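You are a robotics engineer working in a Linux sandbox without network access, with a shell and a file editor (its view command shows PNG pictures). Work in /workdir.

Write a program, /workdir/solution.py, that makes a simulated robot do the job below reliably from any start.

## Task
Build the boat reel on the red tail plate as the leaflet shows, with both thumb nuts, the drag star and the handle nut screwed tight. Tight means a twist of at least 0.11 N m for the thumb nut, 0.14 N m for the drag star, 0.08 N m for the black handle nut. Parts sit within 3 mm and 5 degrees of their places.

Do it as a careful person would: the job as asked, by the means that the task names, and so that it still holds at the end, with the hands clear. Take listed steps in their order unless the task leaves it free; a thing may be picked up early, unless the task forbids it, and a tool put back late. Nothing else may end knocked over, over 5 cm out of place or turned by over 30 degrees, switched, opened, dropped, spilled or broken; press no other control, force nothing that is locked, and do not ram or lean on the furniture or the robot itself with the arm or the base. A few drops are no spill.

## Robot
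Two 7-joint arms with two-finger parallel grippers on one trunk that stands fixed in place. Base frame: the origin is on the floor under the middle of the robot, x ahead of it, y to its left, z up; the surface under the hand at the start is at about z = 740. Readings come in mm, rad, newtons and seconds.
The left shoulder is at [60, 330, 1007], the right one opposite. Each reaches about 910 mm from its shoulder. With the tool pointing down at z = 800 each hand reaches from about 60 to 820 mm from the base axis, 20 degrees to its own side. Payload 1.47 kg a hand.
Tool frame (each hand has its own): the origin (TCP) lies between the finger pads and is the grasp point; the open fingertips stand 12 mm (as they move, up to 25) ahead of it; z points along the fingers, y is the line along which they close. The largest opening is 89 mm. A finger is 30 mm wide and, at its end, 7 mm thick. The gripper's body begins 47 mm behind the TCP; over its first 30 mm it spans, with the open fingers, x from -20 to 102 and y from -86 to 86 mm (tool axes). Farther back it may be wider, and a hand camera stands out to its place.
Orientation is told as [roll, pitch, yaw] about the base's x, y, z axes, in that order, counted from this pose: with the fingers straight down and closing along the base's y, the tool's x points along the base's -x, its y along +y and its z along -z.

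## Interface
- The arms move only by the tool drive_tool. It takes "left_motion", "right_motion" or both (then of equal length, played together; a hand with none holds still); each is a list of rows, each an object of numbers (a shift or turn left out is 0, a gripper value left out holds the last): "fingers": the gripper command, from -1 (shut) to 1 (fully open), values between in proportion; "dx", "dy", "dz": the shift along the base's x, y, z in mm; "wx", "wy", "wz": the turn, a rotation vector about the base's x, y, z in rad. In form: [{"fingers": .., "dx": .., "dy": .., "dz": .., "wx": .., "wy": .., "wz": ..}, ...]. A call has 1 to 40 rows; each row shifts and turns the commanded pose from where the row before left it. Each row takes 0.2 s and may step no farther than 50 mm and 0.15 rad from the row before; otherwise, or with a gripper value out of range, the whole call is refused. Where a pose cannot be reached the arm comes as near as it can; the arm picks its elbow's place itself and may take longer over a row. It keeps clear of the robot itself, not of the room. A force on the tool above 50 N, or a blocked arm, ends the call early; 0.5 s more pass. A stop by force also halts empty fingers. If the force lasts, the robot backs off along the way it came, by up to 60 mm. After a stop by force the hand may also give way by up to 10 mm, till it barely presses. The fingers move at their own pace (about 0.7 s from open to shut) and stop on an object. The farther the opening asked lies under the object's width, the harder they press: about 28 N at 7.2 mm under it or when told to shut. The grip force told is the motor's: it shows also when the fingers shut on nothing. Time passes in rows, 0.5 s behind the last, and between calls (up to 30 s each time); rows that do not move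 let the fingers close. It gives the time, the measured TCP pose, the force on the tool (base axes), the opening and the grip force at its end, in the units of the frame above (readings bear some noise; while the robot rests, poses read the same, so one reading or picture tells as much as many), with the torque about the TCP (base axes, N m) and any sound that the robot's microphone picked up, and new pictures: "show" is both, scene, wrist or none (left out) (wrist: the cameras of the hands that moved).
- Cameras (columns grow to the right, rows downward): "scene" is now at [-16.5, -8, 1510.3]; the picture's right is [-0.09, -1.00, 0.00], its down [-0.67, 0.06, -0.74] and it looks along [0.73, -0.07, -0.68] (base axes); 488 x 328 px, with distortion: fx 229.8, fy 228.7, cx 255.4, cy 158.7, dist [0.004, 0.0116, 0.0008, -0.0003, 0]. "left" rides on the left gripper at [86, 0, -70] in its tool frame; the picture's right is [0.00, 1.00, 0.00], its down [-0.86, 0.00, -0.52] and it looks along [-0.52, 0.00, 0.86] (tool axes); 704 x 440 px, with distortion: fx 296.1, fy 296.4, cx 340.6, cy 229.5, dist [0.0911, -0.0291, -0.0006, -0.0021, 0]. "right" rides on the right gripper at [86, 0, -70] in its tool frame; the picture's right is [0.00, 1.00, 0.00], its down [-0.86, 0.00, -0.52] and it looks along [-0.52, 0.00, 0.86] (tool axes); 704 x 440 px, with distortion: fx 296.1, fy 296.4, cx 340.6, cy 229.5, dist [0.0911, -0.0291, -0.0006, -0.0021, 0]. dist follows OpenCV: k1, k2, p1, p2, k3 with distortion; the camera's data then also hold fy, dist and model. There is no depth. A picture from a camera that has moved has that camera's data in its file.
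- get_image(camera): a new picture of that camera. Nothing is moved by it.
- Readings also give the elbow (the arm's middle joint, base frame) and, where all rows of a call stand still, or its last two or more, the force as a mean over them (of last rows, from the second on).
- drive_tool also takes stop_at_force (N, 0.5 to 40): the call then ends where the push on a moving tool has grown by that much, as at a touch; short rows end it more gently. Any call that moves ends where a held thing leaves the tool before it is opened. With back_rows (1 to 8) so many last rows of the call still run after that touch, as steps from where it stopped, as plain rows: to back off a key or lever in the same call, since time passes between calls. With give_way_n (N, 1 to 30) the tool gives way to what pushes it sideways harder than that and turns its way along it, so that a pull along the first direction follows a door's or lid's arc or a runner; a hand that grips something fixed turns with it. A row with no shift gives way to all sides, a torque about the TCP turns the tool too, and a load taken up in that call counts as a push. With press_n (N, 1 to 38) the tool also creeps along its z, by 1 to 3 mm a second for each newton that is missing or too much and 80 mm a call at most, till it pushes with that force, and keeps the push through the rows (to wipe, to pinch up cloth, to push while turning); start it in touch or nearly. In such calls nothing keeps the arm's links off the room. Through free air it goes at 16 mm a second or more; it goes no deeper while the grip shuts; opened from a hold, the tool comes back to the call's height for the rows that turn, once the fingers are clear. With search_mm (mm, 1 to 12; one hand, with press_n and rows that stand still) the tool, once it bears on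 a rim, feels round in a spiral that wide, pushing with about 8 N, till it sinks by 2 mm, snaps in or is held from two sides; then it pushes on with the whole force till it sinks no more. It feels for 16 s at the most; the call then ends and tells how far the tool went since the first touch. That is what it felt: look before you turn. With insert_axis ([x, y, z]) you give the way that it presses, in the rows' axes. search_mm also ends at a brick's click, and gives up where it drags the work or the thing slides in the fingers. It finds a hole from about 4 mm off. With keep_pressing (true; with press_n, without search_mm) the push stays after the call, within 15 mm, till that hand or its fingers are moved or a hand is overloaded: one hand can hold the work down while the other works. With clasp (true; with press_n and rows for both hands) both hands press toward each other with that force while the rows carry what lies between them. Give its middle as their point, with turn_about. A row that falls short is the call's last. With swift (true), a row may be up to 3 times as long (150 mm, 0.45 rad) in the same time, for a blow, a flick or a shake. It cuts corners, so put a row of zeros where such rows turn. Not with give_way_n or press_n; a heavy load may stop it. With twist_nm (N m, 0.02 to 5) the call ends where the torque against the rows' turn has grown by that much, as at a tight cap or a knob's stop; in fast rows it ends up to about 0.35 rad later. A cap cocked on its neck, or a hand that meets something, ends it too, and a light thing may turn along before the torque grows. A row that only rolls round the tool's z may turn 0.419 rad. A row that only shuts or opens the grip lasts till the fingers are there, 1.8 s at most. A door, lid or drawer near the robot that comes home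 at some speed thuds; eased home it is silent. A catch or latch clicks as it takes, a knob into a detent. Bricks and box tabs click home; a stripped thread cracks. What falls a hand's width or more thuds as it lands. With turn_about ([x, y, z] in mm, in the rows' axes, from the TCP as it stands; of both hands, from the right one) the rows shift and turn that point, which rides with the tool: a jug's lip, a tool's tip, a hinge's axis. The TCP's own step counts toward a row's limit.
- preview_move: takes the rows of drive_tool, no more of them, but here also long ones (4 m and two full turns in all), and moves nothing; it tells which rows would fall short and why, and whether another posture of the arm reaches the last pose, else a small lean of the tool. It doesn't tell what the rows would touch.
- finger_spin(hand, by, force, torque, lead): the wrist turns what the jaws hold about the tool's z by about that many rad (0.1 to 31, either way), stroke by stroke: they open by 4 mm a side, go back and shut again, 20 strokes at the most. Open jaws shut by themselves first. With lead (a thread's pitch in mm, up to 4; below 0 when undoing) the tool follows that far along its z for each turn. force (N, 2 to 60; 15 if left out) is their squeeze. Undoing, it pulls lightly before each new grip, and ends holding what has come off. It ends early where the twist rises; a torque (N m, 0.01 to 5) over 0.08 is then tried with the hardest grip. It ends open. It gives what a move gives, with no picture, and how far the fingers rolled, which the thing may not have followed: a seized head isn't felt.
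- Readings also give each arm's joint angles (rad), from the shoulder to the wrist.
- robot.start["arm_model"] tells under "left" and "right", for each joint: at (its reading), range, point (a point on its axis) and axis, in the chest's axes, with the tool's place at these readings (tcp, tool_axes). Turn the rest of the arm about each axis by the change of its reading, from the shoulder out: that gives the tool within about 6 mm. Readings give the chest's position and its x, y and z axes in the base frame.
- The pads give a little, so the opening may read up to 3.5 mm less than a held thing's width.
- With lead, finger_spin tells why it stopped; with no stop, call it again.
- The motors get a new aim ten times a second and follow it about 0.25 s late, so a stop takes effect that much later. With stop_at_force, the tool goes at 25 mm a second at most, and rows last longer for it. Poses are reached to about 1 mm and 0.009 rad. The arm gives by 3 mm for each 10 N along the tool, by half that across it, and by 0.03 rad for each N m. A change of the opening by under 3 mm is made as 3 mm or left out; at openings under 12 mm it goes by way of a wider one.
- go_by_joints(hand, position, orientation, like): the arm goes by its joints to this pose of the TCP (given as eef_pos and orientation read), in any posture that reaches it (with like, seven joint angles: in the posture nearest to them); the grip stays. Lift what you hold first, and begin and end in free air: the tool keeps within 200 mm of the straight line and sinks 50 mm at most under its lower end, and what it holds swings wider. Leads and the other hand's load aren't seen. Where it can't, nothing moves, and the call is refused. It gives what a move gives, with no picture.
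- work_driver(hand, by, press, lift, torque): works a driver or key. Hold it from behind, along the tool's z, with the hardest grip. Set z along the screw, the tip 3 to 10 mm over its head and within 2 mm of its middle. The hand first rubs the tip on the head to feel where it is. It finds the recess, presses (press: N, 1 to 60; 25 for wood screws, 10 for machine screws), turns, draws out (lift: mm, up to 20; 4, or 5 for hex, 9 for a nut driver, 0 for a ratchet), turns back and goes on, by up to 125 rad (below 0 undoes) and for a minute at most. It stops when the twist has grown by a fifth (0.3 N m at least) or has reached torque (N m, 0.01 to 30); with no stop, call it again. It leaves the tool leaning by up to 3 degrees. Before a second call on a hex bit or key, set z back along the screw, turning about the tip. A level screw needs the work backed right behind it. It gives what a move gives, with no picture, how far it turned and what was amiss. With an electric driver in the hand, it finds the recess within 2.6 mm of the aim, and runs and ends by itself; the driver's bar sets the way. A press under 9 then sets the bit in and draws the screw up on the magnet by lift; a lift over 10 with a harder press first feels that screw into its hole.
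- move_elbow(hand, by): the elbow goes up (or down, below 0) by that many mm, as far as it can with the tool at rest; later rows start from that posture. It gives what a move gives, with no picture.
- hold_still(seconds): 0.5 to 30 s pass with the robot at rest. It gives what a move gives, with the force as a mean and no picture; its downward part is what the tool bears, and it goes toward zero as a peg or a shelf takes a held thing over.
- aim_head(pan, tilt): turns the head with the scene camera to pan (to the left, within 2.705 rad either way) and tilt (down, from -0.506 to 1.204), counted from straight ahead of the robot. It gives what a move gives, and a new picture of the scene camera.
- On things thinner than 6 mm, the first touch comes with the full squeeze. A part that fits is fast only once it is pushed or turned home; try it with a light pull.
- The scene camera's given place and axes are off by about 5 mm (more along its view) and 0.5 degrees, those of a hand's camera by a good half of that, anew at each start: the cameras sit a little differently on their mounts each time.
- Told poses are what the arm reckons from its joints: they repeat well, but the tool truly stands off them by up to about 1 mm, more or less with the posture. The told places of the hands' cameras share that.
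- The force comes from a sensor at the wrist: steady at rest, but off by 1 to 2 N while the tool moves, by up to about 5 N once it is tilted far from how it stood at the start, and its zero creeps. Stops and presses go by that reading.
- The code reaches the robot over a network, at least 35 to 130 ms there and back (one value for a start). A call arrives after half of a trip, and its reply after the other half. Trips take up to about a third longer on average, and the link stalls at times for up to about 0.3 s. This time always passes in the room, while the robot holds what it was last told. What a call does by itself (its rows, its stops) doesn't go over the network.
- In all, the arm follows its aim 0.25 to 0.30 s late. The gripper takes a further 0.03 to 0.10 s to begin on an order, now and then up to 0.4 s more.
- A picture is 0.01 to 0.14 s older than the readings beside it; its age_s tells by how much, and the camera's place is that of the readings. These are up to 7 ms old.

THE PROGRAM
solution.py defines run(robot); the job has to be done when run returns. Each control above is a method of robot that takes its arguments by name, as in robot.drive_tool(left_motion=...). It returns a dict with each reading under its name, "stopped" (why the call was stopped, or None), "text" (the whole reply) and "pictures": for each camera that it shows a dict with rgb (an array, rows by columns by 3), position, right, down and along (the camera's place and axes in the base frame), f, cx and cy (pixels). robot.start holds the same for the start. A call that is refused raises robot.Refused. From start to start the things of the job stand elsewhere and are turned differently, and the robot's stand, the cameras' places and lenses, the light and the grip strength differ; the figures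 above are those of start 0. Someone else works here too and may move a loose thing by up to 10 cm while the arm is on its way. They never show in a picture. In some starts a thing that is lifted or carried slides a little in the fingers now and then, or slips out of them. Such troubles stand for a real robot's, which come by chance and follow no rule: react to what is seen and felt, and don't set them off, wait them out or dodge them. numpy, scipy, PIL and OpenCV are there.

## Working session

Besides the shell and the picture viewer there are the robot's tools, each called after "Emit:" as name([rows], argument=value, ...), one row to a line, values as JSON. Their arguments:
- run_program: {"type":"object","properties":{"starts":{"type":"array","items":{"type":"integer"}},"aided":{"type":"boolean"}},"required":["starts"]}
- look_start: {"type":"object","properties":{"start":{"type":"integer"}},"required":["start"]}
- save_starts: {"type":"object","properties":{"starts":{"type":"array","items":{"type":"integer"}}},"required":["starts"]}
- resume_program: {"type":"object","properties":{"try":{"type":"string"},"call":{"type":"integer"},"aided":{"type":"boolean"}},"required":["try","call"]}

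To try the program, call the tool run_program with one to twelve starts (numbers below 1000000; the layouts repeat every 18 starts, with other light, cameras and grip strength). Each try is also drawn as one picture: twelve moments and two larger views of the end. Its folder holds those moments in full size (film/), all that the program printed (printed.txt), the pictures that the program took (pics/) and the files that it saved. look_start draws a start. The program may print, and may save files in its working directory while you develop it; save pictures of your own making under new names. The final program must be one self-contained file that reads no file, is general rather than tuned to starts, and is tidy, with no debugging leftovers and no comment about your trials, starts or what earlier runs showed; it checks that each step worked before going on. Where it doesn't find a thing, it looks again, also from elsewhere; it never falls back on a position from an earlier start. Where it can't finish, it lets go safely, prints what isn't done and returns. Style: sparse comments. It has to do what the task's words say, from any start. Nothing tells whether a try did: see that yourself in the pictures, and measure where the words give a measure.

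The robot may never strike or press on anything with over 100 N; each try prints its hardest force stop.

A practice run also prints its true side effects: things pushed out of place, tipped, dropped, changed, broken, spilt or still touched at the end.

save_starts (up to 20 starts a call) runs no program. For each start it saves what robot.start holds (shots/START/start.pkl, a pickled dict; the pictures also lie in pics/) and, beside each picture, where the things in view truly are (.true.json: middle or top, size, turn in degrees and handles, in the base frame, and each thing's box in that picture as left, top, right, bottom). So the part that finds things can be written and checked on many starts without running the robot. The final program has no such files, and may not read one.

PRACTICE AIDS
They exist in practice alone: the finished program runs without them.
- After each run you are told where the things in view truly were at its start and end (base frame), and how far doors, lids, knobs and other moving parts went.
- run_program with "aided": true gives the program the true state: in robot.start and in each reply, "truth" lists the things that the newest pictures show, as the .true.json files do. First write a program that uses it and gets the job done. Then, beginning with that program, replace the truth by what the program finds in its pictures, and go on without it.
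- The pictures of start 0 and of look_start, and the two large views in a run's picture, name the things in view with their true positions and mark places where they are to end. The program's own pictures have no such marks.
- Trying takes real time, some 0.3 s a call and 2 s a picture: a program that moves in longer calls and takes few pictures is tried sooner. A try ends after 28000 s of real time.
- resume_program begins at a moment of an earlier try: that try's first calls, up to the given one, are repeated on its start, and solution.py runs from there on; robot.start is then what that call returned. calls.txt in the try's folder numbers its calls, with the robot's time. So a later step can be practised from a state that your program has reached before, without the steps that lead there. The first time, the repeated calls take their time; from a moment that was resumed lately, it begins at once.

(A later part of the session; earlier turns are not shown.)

```bash
cd /workdir; cat src/g_bench.py; cat src/e_arms.py
```

```text
# ---------------------------------------------------------------- the bench

NEAR_ROWS = [(540, 0), (600, 0.35), (660, 0.5)]


class Stuck(Exception):
    """A step can't be done."""


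class Bench(Rig):
    """The robot with what it knows of the table: it finds the things and moves its hands among them."""

    def __init__(self, robot):
        super().__init__(robot)
        self.rng = np.random.default_rng(0)
        self.parts, self.built = kit(), []
        self.jig = self.tail = self.leaflet = self.busy = None
        self.planks, self.area = [], ([330, -540], [900, 540])

    def things(self, but=None):
        return [(JIG, self.jig), (TAIL, self.tail), (LEAFLET_ROOM, self.leaflet),
                *[(p.shape, p.pose) for p in self.parts if p is not but and p.pose is not None]]

    def blockers(self, but=None):
        return self.things(but) + self.planks

    def room(self, but=None):
        jig, *things = self.things(but)
        room = Room([jig, *self.planks], things)
        if not self.planks:
            room.heights[:] = 95
        return room

    def choice(self):
        """The arms, each with the cost of bringing it in."""
        return [(arm, 0.7 * (arm is not self.busy)) for arm in self.arms]

    # ------------------------------------------------------------ moving

    def go(self, arm, goal, opening=None, look=False):
        """Takes a hand to the goal through free air, with the other out of the way. Returns whether it got there."""
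        if self.busy is not arm:
            self.retire()
        self.busy = arm
        for attempt in range(3):
            path = route(arm, goal, self.room(), opening or arm.opening)
            if path and self.fly({arm: path}, opening, look):
                error = twist_of(inv(goal) @ arm.tool)
                if norm(error[:3]) < 3 and norm(error[3:]) < 0.03:
                    return True
            if arm.held and not arm.held.fills(arm.opening):
                break
            if attempt == 1 or not path:
                self.retire()
                self.busy = arm
        return False

    def retire(self):
        """Sends the working arm home."""
        arm, self.busy = self.busy, None
        if arm:
            path = route(arm, arm.home, self.room(), arm.opening)
            self.fly({arm: path or line(arm.aim, shift(-30, 0, 100) @ arm.aim, 30)})
            if not path or abs(arm.joints[2]) > 0.9 or norm((arm.tool - arm.home)[:3, 3]) > 5:
                self.unwind(arm)

    def view(self, point, distance, views, arms=None, but=None):
        """Adds a view of this point from a new side."""
        eyes = [view.eye for view in views]
        for _ in range(3):
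            arm, T = viewpoint(arms or self.choice(), point, distance, self.room(), self.blockers(but), eyes, self.rng)
            if arm and self.go(arm, T, 89, look=True):
                return views.extend(self.views)
            eyes += [apply(T, EYE)] if arm else []
            distance += 30

    # ------------------------------------------------------------ finding

    def sweep(self, rows, aside=0):
        """Views of the table from above, by both hands, from rows given as the cameras' x and lean."""
        self.retire()
        views = []
        for i, (x, lean) in enumerate(rows):
            for ys in [(420, 80), (250, 250), (80, 420)][::1 if i % 2 == 0 else -1]:
                paths = {}
                for arm, y in zip(self.arms, ys):
                    T = tool_pose((0, 0, 0), (0, -lean, 0), pi)
                    T = shift(*[x, arm.side * y + aside, 1000] - apply(T, EYE)) @ T
                    paths[arm] = line(arm.aim, T, 55, 0.3, arm.winding(T))
                self.fly(paths, 13, look=True)
                views += self.views
        return views

    def clear_hands(self):
        self.fly({arm: line(arm.aim, shift(-60, 0, 40) @ arm.aim, 55) for arm in self.arms})
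        self.fly({arm: line(arm.aim, arm.home, 55, 0.3, arm.winding(arm.home)) for arm in self.arms}, 89)
        for arm in self.arms:
            if abs(arm.joints[2]) > 0.9:
                self.unwind(arm)

    def survey(self):
        """Finds the jig, the leaflet, the boards and the parts, and sets the cameras right on the way."""
        for arm in self.arms:
            self.unwind(arm)
        for aside in (0, 45, -45):
            views = self.sweep(NEAR_ROWS, aside)
            for arm in self.arms:
                arm.camera.balance([view for view in views[:6] if view.camera is arm.camera])
            stand = find_fixture(STAND, SLATE, Sight(views, self.area), self.rng)
            if stand is not None:
                views += self.sweep([(stand[0, 3] + 115, 0.5)], aside)
            self.clear_hands()
            if stand is not None and self.find_fixtures(stand, views):
                return identify(self.parts, Sight(views, self.area, self.things()), self.rng)
        raise Stuck("the jig with the tail plate, its boards and the leaflet can't be found")

    def find_fixtures(self, stand, views):
        place = stand[:3, 3]
        self.area, self.planks = (place[:2] - [345, 620], place[:2] + [330, 620]), []
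        near = [view for view, _ in Sight(views, self.area).of(place, 70, 6)]
        self.jig = max((stand @ T for T in yaws(4)), key=lambda T: edge_fit(JIG, T, near)[0])
        self.tail = self.jig @ shift(z=BOARD)
        self.leaflet = find_fixture(LEAFLET, CREAM, Sight(views, self.area, self.things()[:2]), self.rng)
        if self.leaflet is None:
            return False
        close = []
        for arm in self.arms:
            own = []
            for _ in range(4):
                self.view(place + 40 * UP, 180, own, [(arm, 0)], TAIL)
            close += own
        self.jig, self.tail = calibrate(close, [(JIG, self.jig, [3, 3, 0.3, 0.003, 0.003, 0.02]),
                                                (TAIL, self.tail, [3, 3, 0.3, 0.003, 0.003, 0.03])])
        for view in views:
            view.place()
        if edge_fit(TAIL, self.tail, close, [(JIG, self.jig)])[0] < 0.4:
            return False
        spread = [5, 5, 0.1, 1e-4, 1e-4, 0.05]
        self.leaflet = max((refine(LEAFLET, self.leaflet @ shift(y=y), views, spread, self.things()[:2], (6, 3))
                            for y in (-10, 0, 10)), key=lambda T: edge_fit(LEAFLET, T, views, self.things()[:2])[0])
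        sight = Sight(views, self.area, self.things())
        planks = [(shape, find_fixture(shape, PINE, sight, self.rng, side)) for side, shape in PLANKS.items()]
        if all(T is not None for _, T in planks):
            self.planks = planks
        return bool(self.planks)

    def find(self, part):
        """Makes sure of a loose part's pose, searching the whole table again where it has to."""
        for aside in (45, -45, 20, -20, 0):
            if part.pose is None:
                views = self.sweep([*NEAR_ROWS, (self.jig[0, 3] + 115, 0.5)], aside)
                self.clear_hands()
                loose = [p for p in self.parts if p not in self.built]
                for p in loose:
                    p.pose = None
                identify(loose, Sight(views, self.area, self.things()), self.rng)
            if part.pose is not None and self.inspect(part):
                return
        raise Stuck(f"the {part.name} can't be found")

    def inspect(self, part):
        """Looks closely at where a part should lie. Where it isn't there, looks for it in the same pictures."""
        middle, views = apply(part.pose, part.shape.centre), []
        for count in range(1, 5):
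            self.view(middle, 130 + part.shape.radius, views, but=part)
            if count < 2:
                continue
            shown = Sight(views, self.area, self.things(part)).of(middle, part.shape.radius)
            places = middle + self.rng.normal(size=(2400, 3)) * 4
            found = matches(part, shown, places, self.blockers(part), self.rng, 2) if len(shown) > 1 else []
            best = next((match for match in found if match.sound), None)
            if best and (count > 2 or best.upright and not part.blind):
                part.pose = best.pose
                return True
            if not best and len(shown) > 2:
                break
        part.pose = None
        self.update(views)
        return False

    def update(self, views):
        """Forgets the loose parts that these views speak against, and looks in them for all that are missing."""
        loose = [p for p in self.parts if p not in self.built]
        for part in loose:
            if part.pose is not None and self.absent(part, views):
                part.pose = None
        identify(loose, Sight(views, self.area, self.things()), self.rng)

    def absent(self, part, views):
        T = refine(part.shape, part.pose, views, [2, 2, 0.5, 0.01, 0.01, 0.03], self.blockers(part), (4,))
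        share, count = edge_fit(part.shape, T, views, self.blockers(part))
        return share < 0.3 and count > 15

    def refit_reel(self, views, load=()):
        """Follows the tail plate, which has some play in the jig."""
        riders = [(p.shape, p.pose) for p in self.built if p.shape in (SPOOL, BRIDGE, COVER)]
        others = [(p.shape, p.pose) for p in self.built if p.shape not in (SPOOL, BRIDGE, COVER)]
        back = level(TAIL, self.tail, self.jig[2, 3] + BOARD) @ inv(self.tail)
        T = refine(TAIL, back @ self.tail, views, [0.6, 0.6, 0.05, 1e-4, 1e-4, 0.004], [(JIG, self.jig), *others, *load],
                   (5, 3), riders=[(shape, back @ P) for shape, P in riders])
        for part in self.built:
            part.pose = T @ inv(self.tail) @ part.pose
        self.tail = T

    def free_spot(self, part):
        """A place on the table that both hands reach, with room round it."""
        spots = np.mgrid[390:500:15, -200:201:20, TABLE:TABLE + 1].reshape(3, -1).T
        cloud = self.room(part).cloud[::3, :2]
        gaps = np.array([norm(cloud - spot[:2], axis=1).min() for spot in spots])
        return spots[np.argmax(np.minimum(gaps, 60 + part.shape.radius) - 0.1 * norm(spots[:, :2] - [450, 0], axis=1))]

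# ---------------------------------------------------------------- the arms

DOWN = turn(y=pi)
EYE = np.array([86.0, 0.0, -70.0])


def tool_pose(place, lean, yaw):
    return shift(*place) @ turn(*lean) @ turn(z=yaw) @ DOWN


def lean_and_yaw(T):
    axis = np.cross(-UP, T[:3, 2])
    lean = unit(axis) * np.arctan2(norm(axis), -T[2, 2])
    return lean, yaw_of(turn(*-lean) @ T @ DOWN)


def line(A, B, step, swing=0.1, winding=None):
    """Poses from just after A to B."""
    (lean_a, yaw_a), (lean_b, yaw_b) = lean_and_yaw(A), lean_and_yaw(B)
    yaw = wrap(yaw_b - yaw_a) if winding is None else winding
    count = int(max(norm(B[:3, 3] - A[:3, 3]) / step, (norm(lean_b - lean_a) + abs(yaw)) / swing)) + 1
    return [tool_pose(A[:3, 3] + u * (B - A)[:3, 3], lean_a + u * (lean_b - lean_a), yaw_a + u * yaw)
            for u in np.arange(1, count + 1) / count]


class Hand:
    """The room that a hand takes up between two openings, as boxes in its frame, mirrored in y."""

    def __init__(self, narrow, wide):
        a, b, tip = narrow / 2, wide / 2, tip_of(narrow)
        boxes = np.array([(-15, 15, a, b + 7, tip - 40, tip),
                          (-11, 11, a + 7, b + 13.5, tip - 42, tip - 6),
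                          (-19, 19, a + 2, b + 26, tip - 58, tip - 39),
                          (-19, 19, min(a + 2, 10), min(b + 45, 86), -80, tip - 53),
                          (-21, 21, 0, 45, -77, -47),
                          (-35, 35, 0, 52, -150, -77),
                          (-58, 0, 0, 19, -150, -76),
                          (0, 112, 0, 22, -130, -50),
                          (-55, 55, 0, 55, -300, -150)])
        spans = boxes.reshape(-1, 3, 2).transpose(1, 0, 2).astype(np.float32)
        self.middles, self.halves = spans.mean(2, keepdims=True), np.diff(spans) / 2
        self.corners = np.array([(x, s * y, z) for box in boxes for s in (-1, 1)
                                 for x, y, z in itertools.product(*box.reshape(3, 2))])

    def gap(self, points):
        """The least gap, up to 15 mm, to points given as rows of x, y and z."""
        x, y, z = points.astype(np.float32)
        y = abs(y)
        near = (y < 100) & (z < 40) & (abs(x - 27) < 100)
        outside = np.maximum(abs(np.array([x[near], y[near], z[near]])[:, None] - self.middles) - self.halves, 0)
        return np.sqrt(np.square(outside).sum(0).min(initial=225))


class Arm:
    def __init__(self, name, reply):
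        self.name, self.side = name, 1 if name == "left" else -1
        self.shoulder = np.array([60, 330 * self.side, 1007])
        self.home = tool_pose((540, 460 * self.side, 980), np.zeros(3), pi)
        self.camera = Camera(reply["pictures"][name])
        self.read(reply)
        self.aim, self.held, self.grip = self.tool, None, None

    def read(self, reply):
        axes = Rotation.from_euler("xyz", reply[self.name + "_orientation"]).as_matrix()
        self.tool = pose(reply[self.name + "_eef_pos"], axes) @ DOWN
        self.opening = reply[self.name + "_gripper_width"]
        self.force = np.array(reply[self.name + "_wrist_force"])
        self.torque = np.array(reply[self.name + "_wrist_torque"])
        self.joints = np.array(reply[self.name + "_joint angles"])

    def twist(self, axis):
        """The torque on the tool about the upright line through this point."""
        return self.torque[2] + np.cross(self.tool[:3, 3] - axis, self.force)[2] / 1000

    def trim(self):
        """Corrects the aim by where the free hand stands."""
        error = twist_of(inv(self.aim) @ self.tool)
        self.aim = self.aim @ from_twist(error * (1 if norm(error[:3]) > 2 or norm(error[3:]) > 0.015 else 0.35))

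    def wrist(self, T):
        """For poses of the tool: the wrist's middle, the forearm's direction and that from the wrist to the tool."""
        along = T[..., :3, 2]
        flange = T[..., :3, 3] - 247 * along
        forearm = unit(flange - self.shoulder)
        for _ in range(2):
            offset = unit(forearm - along * (forearm * along).sum(-1, keepdims=True))
            middle = flange - 76 * offset
            span = norm(middle - self.shoulder, axis=-1, keepdims=True)
            straight = (middle - self.shoulder) / span
            cosine = np.clip((span ** 2 + 352 ** 2 - 297 ** 2) / (2 * 352 * span), -1, 1)
            forearm = straight * cosine - unit(UP - straight * straight[..., 2:]) * np.sqrt(1 - cosine ** 2)
        return middle, forearm, offset

    def posture(self, T):
        """For poses of the tool: how far the wrist is from the shoulder, its roll and its bend."""
        middle, forearm, offset = self.wrist(T)
        roll = np.arctan2((forearm * T[..., :3, 1]).sum(-1), (forearm * T[..., :3, 0]).sum(-1))
        outward = (offset * unit((middle - self.shoulder) * [1, 1, 0])).sum(-1)
        bend = np.arccos(np.clip((forearm * T[..., :3, 2]).sum(-1), -1, 1)) * (outward > 0.2)
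        return norm(middle - self.shoulder, axis=-1), roll, bend

    def strain(self, T):
        """A cost for poses of the tool, endless where they are out of reach."""
        span, roll, bend = self.posture(T)
        cost = ramp(span, 590, 640) ** 2 + ramp(span, 330, 220) + (roll / 2.2) ** 4 + 2 * ramp(bend, 0.8, 0.45)
        return np.where((span < 641) & (span > 220) & (abs(roll) < 2.3) & (bend > 0.45), cost, np.inf)

    def winding(self, goal):
        """The turn about the vertical that leads to the goal without passing the wrist's stop."""
        yaw = lean_and_yaw(goal)[1] - lean_and_yaw(self.aim)[1]
        roll = self.posture(goal)[1] - self.side * self.joints[6]
        return roll + wrap(yaw - roll)


class Rig:
    """The robot, with both arms' readings and aims kept up to date."""

    def __init__(self, robot):
        self.robot = robot
        self.arms = [Arm(name, robot.start) for name in ("left", "right")]
        self.stopped, self.views = None, []

    def take(self, reply):
        self.stopped = reply["stopped"]
        for arm in self.arms:
            arm.read(reply)
        self.views = [View(arm.camera, reply["pictures"][arm.name], arm.tool, arm.opening)
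                      for arm in self.arms if arm.name in reply["pictures"]]

    def drive(self, paths, opening=None, look=False, **options):
        """Plays the arms' paths together. Returns whether they ran to their end."""
        length = max(map(len, paths.values()))
        for first in range(0, length, 40):
            last = min(first + 40, length)
            for arm, path in paths.items():
                rows = []
                for i in range(first, last):
                    T = path[min(i, len(path) - 1)]
                    step = np.r_[T[:3, 3] - arm.aim[:3, 3], turn_of(T @ inv(arm.aim))]
                    rows.append(dict(zip(("dx", "dy", "dz", "wx", "wy", "wz"), step.round(6).tolist())))
                    arm.aim = T
                if opening is not None:
                    rows[0]["fingers"] = float(np.clip(opening / 44.4 - 1, -1, 1))
                options[arm.name + "_motion"] = rows
            self.take(self.robot.drive_tool(show="wrist" if look and last == length else "none", **options))
            if self.stopped:
                for arm in paths:
                    arm.aim = arm.tool
                return False
        return True

    def fly(self, paths, opening=None, look=False):
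        """Plays paths through free air."""
        if not self.drive({arm: path + path[-1:] for arm, path in paths.items()}, opening, look, swift=True):
            return False
        for arm in paths:
            arm.trim()
        return True

    def slide(self, arm, goal, step, force=None, **options):
        """Goes straight to the goal, or till the tool meets this force."""
        if force:
            options["stop_at_force"] = force
        return self.drive({arm: line(arm.aim, goal, step)}, **options)

    def fingers(self, arm, opening):
        self.drive({arm: [arm.aim]}, opening)

    def unwind(self, arm):
        """Brings an arm home in its usual posture."""
        try:
            self.take(self.robot.go_by_joints(hand=arm.name, position=arm.home[:3, 3].tolist(), orientation=[0, 0, pi],
                                              like=[-0.23, 0.2, 0, 1.8, 0, 1.2, -0.2]))
            arm.aim = arm.tool
        except self.robot.Refused:
            self.fly({arm: line(arm.aim, arm.home, 50, 0.3, arm.winding(arm.home))})
```

```bash
cd /workdir; for d in runs/019_* runs/022_*; do [ -f $d/log.txt ] && { echo $d; grep -E '^# ?(INSPECT|PLAN).* spacer' $d/log.txt | cut -c1-170 | head -6; }; done; cat dev/wrap.py
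```

```text
runs/019_start19
# INSPECT 0s spacer True [652.8 -483.9 750.5] t0 y-81 TRUE d[0.2 -0.1 -0.5] t0 y47 z740
# PLAN 0s spacer right  c-0.4 [653 -484 770 ln0 sp537 ro-0.1] [589 -72 855 ln0 sp521 ro0.1] goal z825 t0 tipz 5.5
runs/019_start24
# INSPECT 0s spacer True [770.8 15.6 750.5] t0 y46 TRUE d[0.2 0.4 -0.5] t0 y122 z740
# PLAN 0s spacer left  c0.8 [763 20 771 ln20 sp614 ro-0.1] [633 -23 857 ln20 sp533 ro0.7] goal z826 t0 tipz 8.0
runs/019_start28
# INSPECT 0s spacer True [693.4 -329.4 762.5] t0 y34 TRUE d[-0.4 -0.6 -0.5] t0 y58 z752
# PLAN 0s spacer right  c-0.4 [693 -329 782 ln0 sp558 ro0.1] [591 -72 856 ln0 sp523 ro0.1] goal z825 t0 tipz 5.5
runs/019_start29
# INSPECT 0s spacer True [485.9 -136.2 750.5] t0 y64 TRUE d[0.1 0.2 -0.5] t0 y-172 z740
# PLAN 0s spacer left  c-0.2 [486 -136 770 ln0 sp556 ro0.1] [590 -73 855 ln0 sp597 ro0.1] goal z824 t0 tipz 5.5
runs/019_start30
# INSPECT 1s spacer True [779.5 -338.7 750.5] t0 y-58 TRUE d[0.5 -1.3 -0.5] t0 y-71 z740
# PLAN 0s spacer right  c0.1 [778 -338 773 ln10 sp602 ro-0.3] [639 -122 858 ln10 sp504 ro-0.1] goal z826 t0 tipz 8.0
runs/019_start31
# INSPECT 1s spacer True [469.2 -258.3 750.5] t0 y150 TRUE d[-0.2 -0.7 -0.5] t0 y-56 z740
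# PLAN 0s spacer left  c0.1 [467 -254 773 ln10 sp595 ro-0.1] [585 -70 857 ln10 sp549 ro0.2] goal z825 t0 tipz 8.0
runs/019_start33
# INSPECT 0s spacer True [655.7 -340.5 750.5] t0 y82 TRUE d[-0.7 0.5 -0.5] t0 y160 z740
# PLAN 0s spacer right  c0.1 [653 -337 773 ln10 sp493 ro-1.1] [637 76 858 ln10 sp594 ro-0.1] goal z826 t0 tipz 8.0
runs/019_start34
# INSPECT 1s spacer True [707.9 145.1 750.5] t0 y51 TRUE d[-0.9 -0.1 -0.5] t0 y-91 z740
# PLAN 0s spacer left  c-0.3 [708 145 770 ln0 sp598 ro-0.4] [590 76 855 ln0 sp521 ro-0.1] goal z825 t0 tipz 5.5
runs/019_start43
# INSPECT 0s spacer True [518.2 -280.0 750.5] t0 y42 TRUE d[-1.2 -1.0 -0.5] t0 y-180 z740
# PLAN 0s spacer right  c-0.3 [518 -280 770 ln0 sp385 ro0.1] [642 -122 856 ln0 sp550 ro-0.1] goal z825 t0 tipz 5.5
runs/019_start44
# INSPECT 0s spacer True [555.6 -317.4 750.5] t0 y-24 TRUE d[-1.6 0.4 -0.5] t0 y-61 z740
# PLAN 0s spacer right  c-0.1 [556 -317 771 ln0 sp420 ro0.1] [592 78 856 ln0 sp602 ro0.1] goal z825 t0 tipz 5.5
runs/022_start54
# INSPECT 1s spacer True [754.9 -201.4 762.5] t0 y-81
# PLAN 1s spacer right  c0.4 [751 -199 785 ln10 sp599 ro-0.9] [687 25 858 ln10 sp608 ro0.0] goal z825 t0 tipz 8.0
runs/022_start55
# INSPECT 1s spacer True [653.8 -483.1 750.5] t0 y177
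# PLAN 0s spacer right  c-0.4 [654 -483 771 ln0 sp537 ro-0.1] [591 -72 856 ln0 sp523 ro0.1] goal z826 t0 tipz 5.5
runs/022_start56
# INSPECT 1s spacer True [527.8 -355.0 750.5] t0 y-15
# PLAN 0s spacer right  c-0.2 [528 -355 771 ln0 sp393 ro0.1] [642 -21 856 ln0 sp591 ro0.0] goal z826 t0 tipz 5.5
runs/022_start57
# INSPECT 1s spacer True [728.5 -97.3 752.8] t33 y-2
# PLAN 1s spacer right  c1.3 [726 -95 778 ln15 sp587 ro1.4] [686 -34 857 ln45 sp532 ro1.6] goal z824 t0 tipz 15.5
runs/022_start58
# INSPECT 1s spacer True [545.7 -275.8 755.7] t30 y116
# PLAN 0s spacer right  c0.7 [543 -277 779 ln2 sp410 ro-0.1] [644 -32 857 ln30 sp570 ro-1.4] goal z825 t0 tipz 10.5
runs/022_start59
# INSPECT 1s spacer True [598.8 -444.6 755.4] t33 y24
# PLAN 0s spacer right  c0.3 [597 -453 775 ln19 sp475 ro-0.8] [586 -71 857 ln15 sp462 ro-0.6] goal z825 t0 tipz 8.0
runs/022_start61
# INSPECT 1s spacer True [517.6 -279.8 750.5] t0 y6
# PLAN 0s spacer right  c-0.3 [518 -280 771 ln0 sp384 ro-0.0] [641 -121 856 ln0 sp550 ro-0.1] goal z826 t0 tipz 5.5
runs/022_start63
# INSPECT 1s spacer True [549.3 -191.6 750.5] t0 y-82
# PLAN 1s spacer right  c0.1 [549 -192 771 ln0 sp433 ro0.1] [691 -74 856 ln0 sp613 ro0.1] goal z826 t0 tipz 5.5
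runs/022_start68
# INSPECT 1s spacer True [482.2 -323.1 748.7] t104 y80
# PLAN 1s spacer right PARK c14.2 [472 -322 768 ln4 sp352 ro-0.1] [432 -4 773 ln18 sp498 ro0.1] goal z752 t90 tipz 23.0
# INSPECT 1s spacer True [433.6 -1.3 748.8] t103 y-82
# PLAN 1s spacer left PARK c14.0 [426 -10 768 ln2 sp419 ro-1.5] [431 -6 774 ln12 sp419 ro-1.6] goal z752 t90 tipz 23.0
# INSPECT 1s spacer True [433.0 -0.8 748.6] t104 y-27
# PLAN 1s spacer right PARK c13.9 [427 -12 768 ln2 sp404 ro0.4] [429 -4 774 ln12 sp470 ro-0.1] goal z752 t90 tipz 23.0
runs/022_start71
# INSPECT 1s spacer True [719.6 -39.1 750.5] t0 y-37
# PLAN 0s spacer right  c0.0 [716 -41 773 ln10 sp599 ro-0.0] [586 -76 857 ln10 sp473 ro0.1] goal z824 t0 tipz 8.0
"""Dev wrapper: logs calls and internal steps, checkpoints the Job, supports resume."""
import sys,os,pickle,time,json,traceback,shutil
for k in ('OMP_NUM_THREADS','OPENBLAS_NUM_THREADS'): os.environ[k]='1'
sys.path.insert(0,'/workdir/dev')
import numpy as np, cv2
cv2.setNumThreads(1)
import sol
from sol import *
from rec import Rec
np.set_printoptions(precision=1,suppress=True,linewidth=220)
TN={'spool':'yellow spool','foot':'reel foot','pillar':'frame pillar','bridge plate':'bridge plate','pinion':'steel pinion','main gear':'brass main gear','drag washer':'black drag washer','spacer':'brass spacer','side cover':'red side cover','thumb nut':'thumb nut','drag star':'drag star','crank':'crank handle','handle nut':'black handle nut'}
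R=None; TRUTH=[[]]; JOB=[None]
def note(*a): R.note('#',*a)
def f(v,d=1): return ' '.join('%.*f'%(d,a) for a in np.ravel(v))
def terr(p,T):
    if T is None: return 'None'
    c=apply(T,p.shape.centre); s='[%s] t%.0f y%.0f'%(f(c),np.degrees(tilt_of(T)),np.degrees(yaw_of(T)))
    ts=[t for t in TRUTH[0] if t['name']==TN[p.name]]
    if not ts: return s
    t=min(ts,key=lambda t:norm(t['centre']-c))
    return s+' TRUE d[%s] t%d y%d z%.0f'%(f(t['centre']-c),t['tilt'],np.degrees(wrap(np.radians(t['yaw']+(0 if p.spins==5 else 90)))),t['foot_top_z'][0])
def desc(arm,T):
    l,y=lean_and_yaw(T); sp,ro,be=arm.posture(T); return '[%s ln%.0f sp%.0f ro%.1f]'%(f(T[:3,3],0),np.degrees(norm(l)),sp,ro)
def state(j):
    ix=lambda p:None if p is None else j.parts.index(p)
    d={k:v for k,v in j.__dict__.items() if k not in('robot','parts','built','planks','arms','busy','views','rng')}
    return dict(d=d,poses=[p.pose for p in j.parts],built=[ix(p) for p in j.built],planks=[T for _,T in j.planks],busy=j.busy and j.busy.name,rng=j.rng,
        arms=[dict(aim=a.aim,fix=a.camera.fix,white=a.camera.white,held=ix(a.held),grip=a.grip) for a in j.arms])
def restore(j,s):
    j.__dict__.update(s['d']); j.rng=s['rng']
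    for p,T in zip(j.parts,s['poses']): p.pose=T
    j.built=[j.parts[i] for i in s['built']]; j.planks=list(zip(PLANKS.values(),s['planks']))
    for a,t in zip(j.arms,s['arms']):
        a.aim,a.grip=t['aim'],t['grip']; a.camera.fix,a.camera.white=t['fix'],t['white']; a.held=None if t['held'] is None else j.parts[t['held']]
        if a.name==s['busy']: j.busy=a
def hook(cls,name,after=None,before=None):
    if not hasattr(cls,name): return
    g=getattr(cls,name)
    def h(*a,**k):
        b=before(*a,**k) if before else None; t=time.process_time()
        r=g(*a,**k)
        if after:
            try: after(r,b,time.process_time()-t,*a,**k)
            except Exception: note('hook error',name,traceback.format_exc())
        return r
    setattr(cls,name,h)
def ck(j,p):
    R.tag=p.name.replace(' ','_'); pickle.dump(state(j),open('ck%d.pkl'%R.n,'wb')); note('FIT',p.name,'call',R.n)
    if len(j.built)>=STOP[0]: raise Stuck('dev stop')
STOP=[99]
def take(j,reply):
    if reply.get('pictures') and 'truth' in reply: TRUTH[0]=reply['truth']
    if 'out of reach' in reply['text']: note('REACH',[f(a.joints,2) for a in j.arms if a is j.busy])
def tail_err(j):
    ts=[t for t in TRUTH[0] if t['name']=='tail plate']
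    return '[%s] y%.1f'%(f(j.tail[:3,3]),np.degrees(yaw_of(j.tail)))+(' TRUE %s y%d z%d'%(f(np.array(ts[0]['centre'][:2])+[0,6],0),ts[0]['yaw']+90,ts[0]['foot_top_z'][0]) if ts else '')
hook(Job,'fit',before=ck)
hook(Rig,'take',before=take)
hook(Job,'survey',lambda r,b,t,j:[note('SURVEY %.0fs'%t,tail_err(j),*[f(a.camera.fix*[1,1,1,1e3,1e3,1e3,1e3]) for a in j.arms])]+[note('  ',p.name,terr(p,p.pose)) for p in j.parts])
hook(Job,'inspect',lambda r,b,t,j,p:note('INSPECT %.0fs'%t,p.name,r,terr(p,p.pose)))
hook(Job,'plan',lambda P,b,t,j,p,*a:note('PLAN NONE') if not P else note('PLAN %.0fs'%t,p.name,P.arm.name,'PARK' if P.parks else '','c%.1f'%P.cost,desc(P.arm,P.start@P.grasp),desc(P.arm,P.goal@P.grasp),'goal z%.0f t%.0f'%(P.goal[2,3],np.degrees(tilt_of(P.goal))),'tipz %.1f'%apply(P.grasp,(0,0,tip_of(p.width)))[2]))
hook(Job,'pick',lambda r,b,t,j,p,P:note('PICK',r))
hook(Job,'go',lambda r,b,t,j,a,T,*x,**k:r or note('GO FAILED',desc(a,T),f(a.joints,2)))
hook(Job,'refit_grip',lambda r,b,t,j,a,*x:note('GRIP moved',f(twist_of(inv(b)@a.grip)*[1,1,1,57,57,57]),'e%.2f n%.0f'%edge_fit(a.held.shape,a.tool@a.grip,j.views),terr(a.held,a.tool@a.grip)),lambda j,a,*x:a.grip)
hook(Job,'refit_reel',lambda r,b,t,j,*x:note('REEL',tail_err(j)))
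hook(Job,'insert',lambda r,b,t,j,a,L:note('INSERT',r,a.held and 'h%.1f'%(inv(j.tail@a.held.seat)@a.tool@a.grip)[2,3]))
hook(Job,'height_on_rod',lambda r,b,t,j,p,*a:note('HEIGHT',r,terr(p,p.pose)))
hook(Job,'screw',lambda r,b,t,j,p,*a:note('SCREWED',r,terr(p,p.pose)))
hook(Job,'bites',lambda r,b,t,j,a,w,o:note('BITES',r,'w%.1f'%w[2],o))
hook(Job,'caught',lambda r,b,t,j,a,w:note('CAUGHT',r,'h%.1f'%(inv(j.tail@a.held.seat)@a.tool@a.grip)[2,3]))
def slid(r,b,t,j,a,goal,step,force=None,**k):
    if step==1.2 and a.held: note('peck h%.1f'%(inv(j.tail@a.held.seat)@a.tool@a.grip)[2,3],'at',f(((inv(j.tail@a.held.seat)@a.tool@a.grip))[:2,3]),'F',f(a.force),'' if r else 'STOP')
hook(Job,'slide',slid)
hook(Job,'crank_yaw',lambda r,b,t,j,p:note('CRANK %.1f %.0fs'%(np.degrees(r),t),terr(p,p.pose),tail_err(j)))
def skew(deg):
    g=Job.insert
    Job.insert=lambda j,a,L:g(j,a,L@turn(z=np.radians(deg)) if a.held.name=='crank' else L)
    h=Job.height_on_rod
    def hr(j,p,x):
        if p.name!='crank': return h(j,p,x)
        s=p.seat; p.seat=s@turn(z=np.radians(deg)); r=h(j,p,x); p.seat=s; return r
    Job.height_on_rod=hr
hook(Job,'stroke',lambda r,b,t,j,a,ax,an,st,*x,**k:note('stroke %.2f/%.2f'%(r,an),st,k.get('twist_nm',''),'STOP' if j.stopped else '',f(ax[:2]),'F',f(a.force)))
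hook(Job,'tighten',lambda r,b,t,j,*a:note('TIGHTEN %.2f rad %.3f'%r))
def traced(name):
    g=getattr(Job,name)
    def h(j):
        try: return g(j)
        except Exception: note(traceback.format_exc()); raise
    setattr(Job,name,h)
traced('build'); traced('finish')
hook(sol,'plan_strokes',lambda S,b,t,p,seat,*a:note('STROKES',S and (S[0].name,'%.0f deg'%np.degrees(S[2]-S[3]),desc(S[0],seat@turn(z=S[2])@S[1]))))
def main(robot,ckpt=None,stop=99,skews={}):
    global R
    n=int(os.getcwd().split('start')[-1].split('/')[0] or 0)
    if n in skews: skew(skews[n])
    STOP[0]=stop
    R=Rec(robot,int(ckpt.split('/ck')[1]) if ckpt else 0)
    if ckpt:
        R.start={**robot.start,'pictures':pickle.load(open('/workdir/shots/0/start.pkl','rb'))['pictures']}
        hook(Job,'__init__',lambda r,b,t,j,*a:restore(j,pickle.load(open('/workdir/runs/%s.pkl'%ckpt,'rb'))))
    try: sol.run(R)
    except Exception: note(traceback.format_exc()); print(traceback.format_exc()[-600:])
    note('END cpu %.0f'%time.process_time())
```

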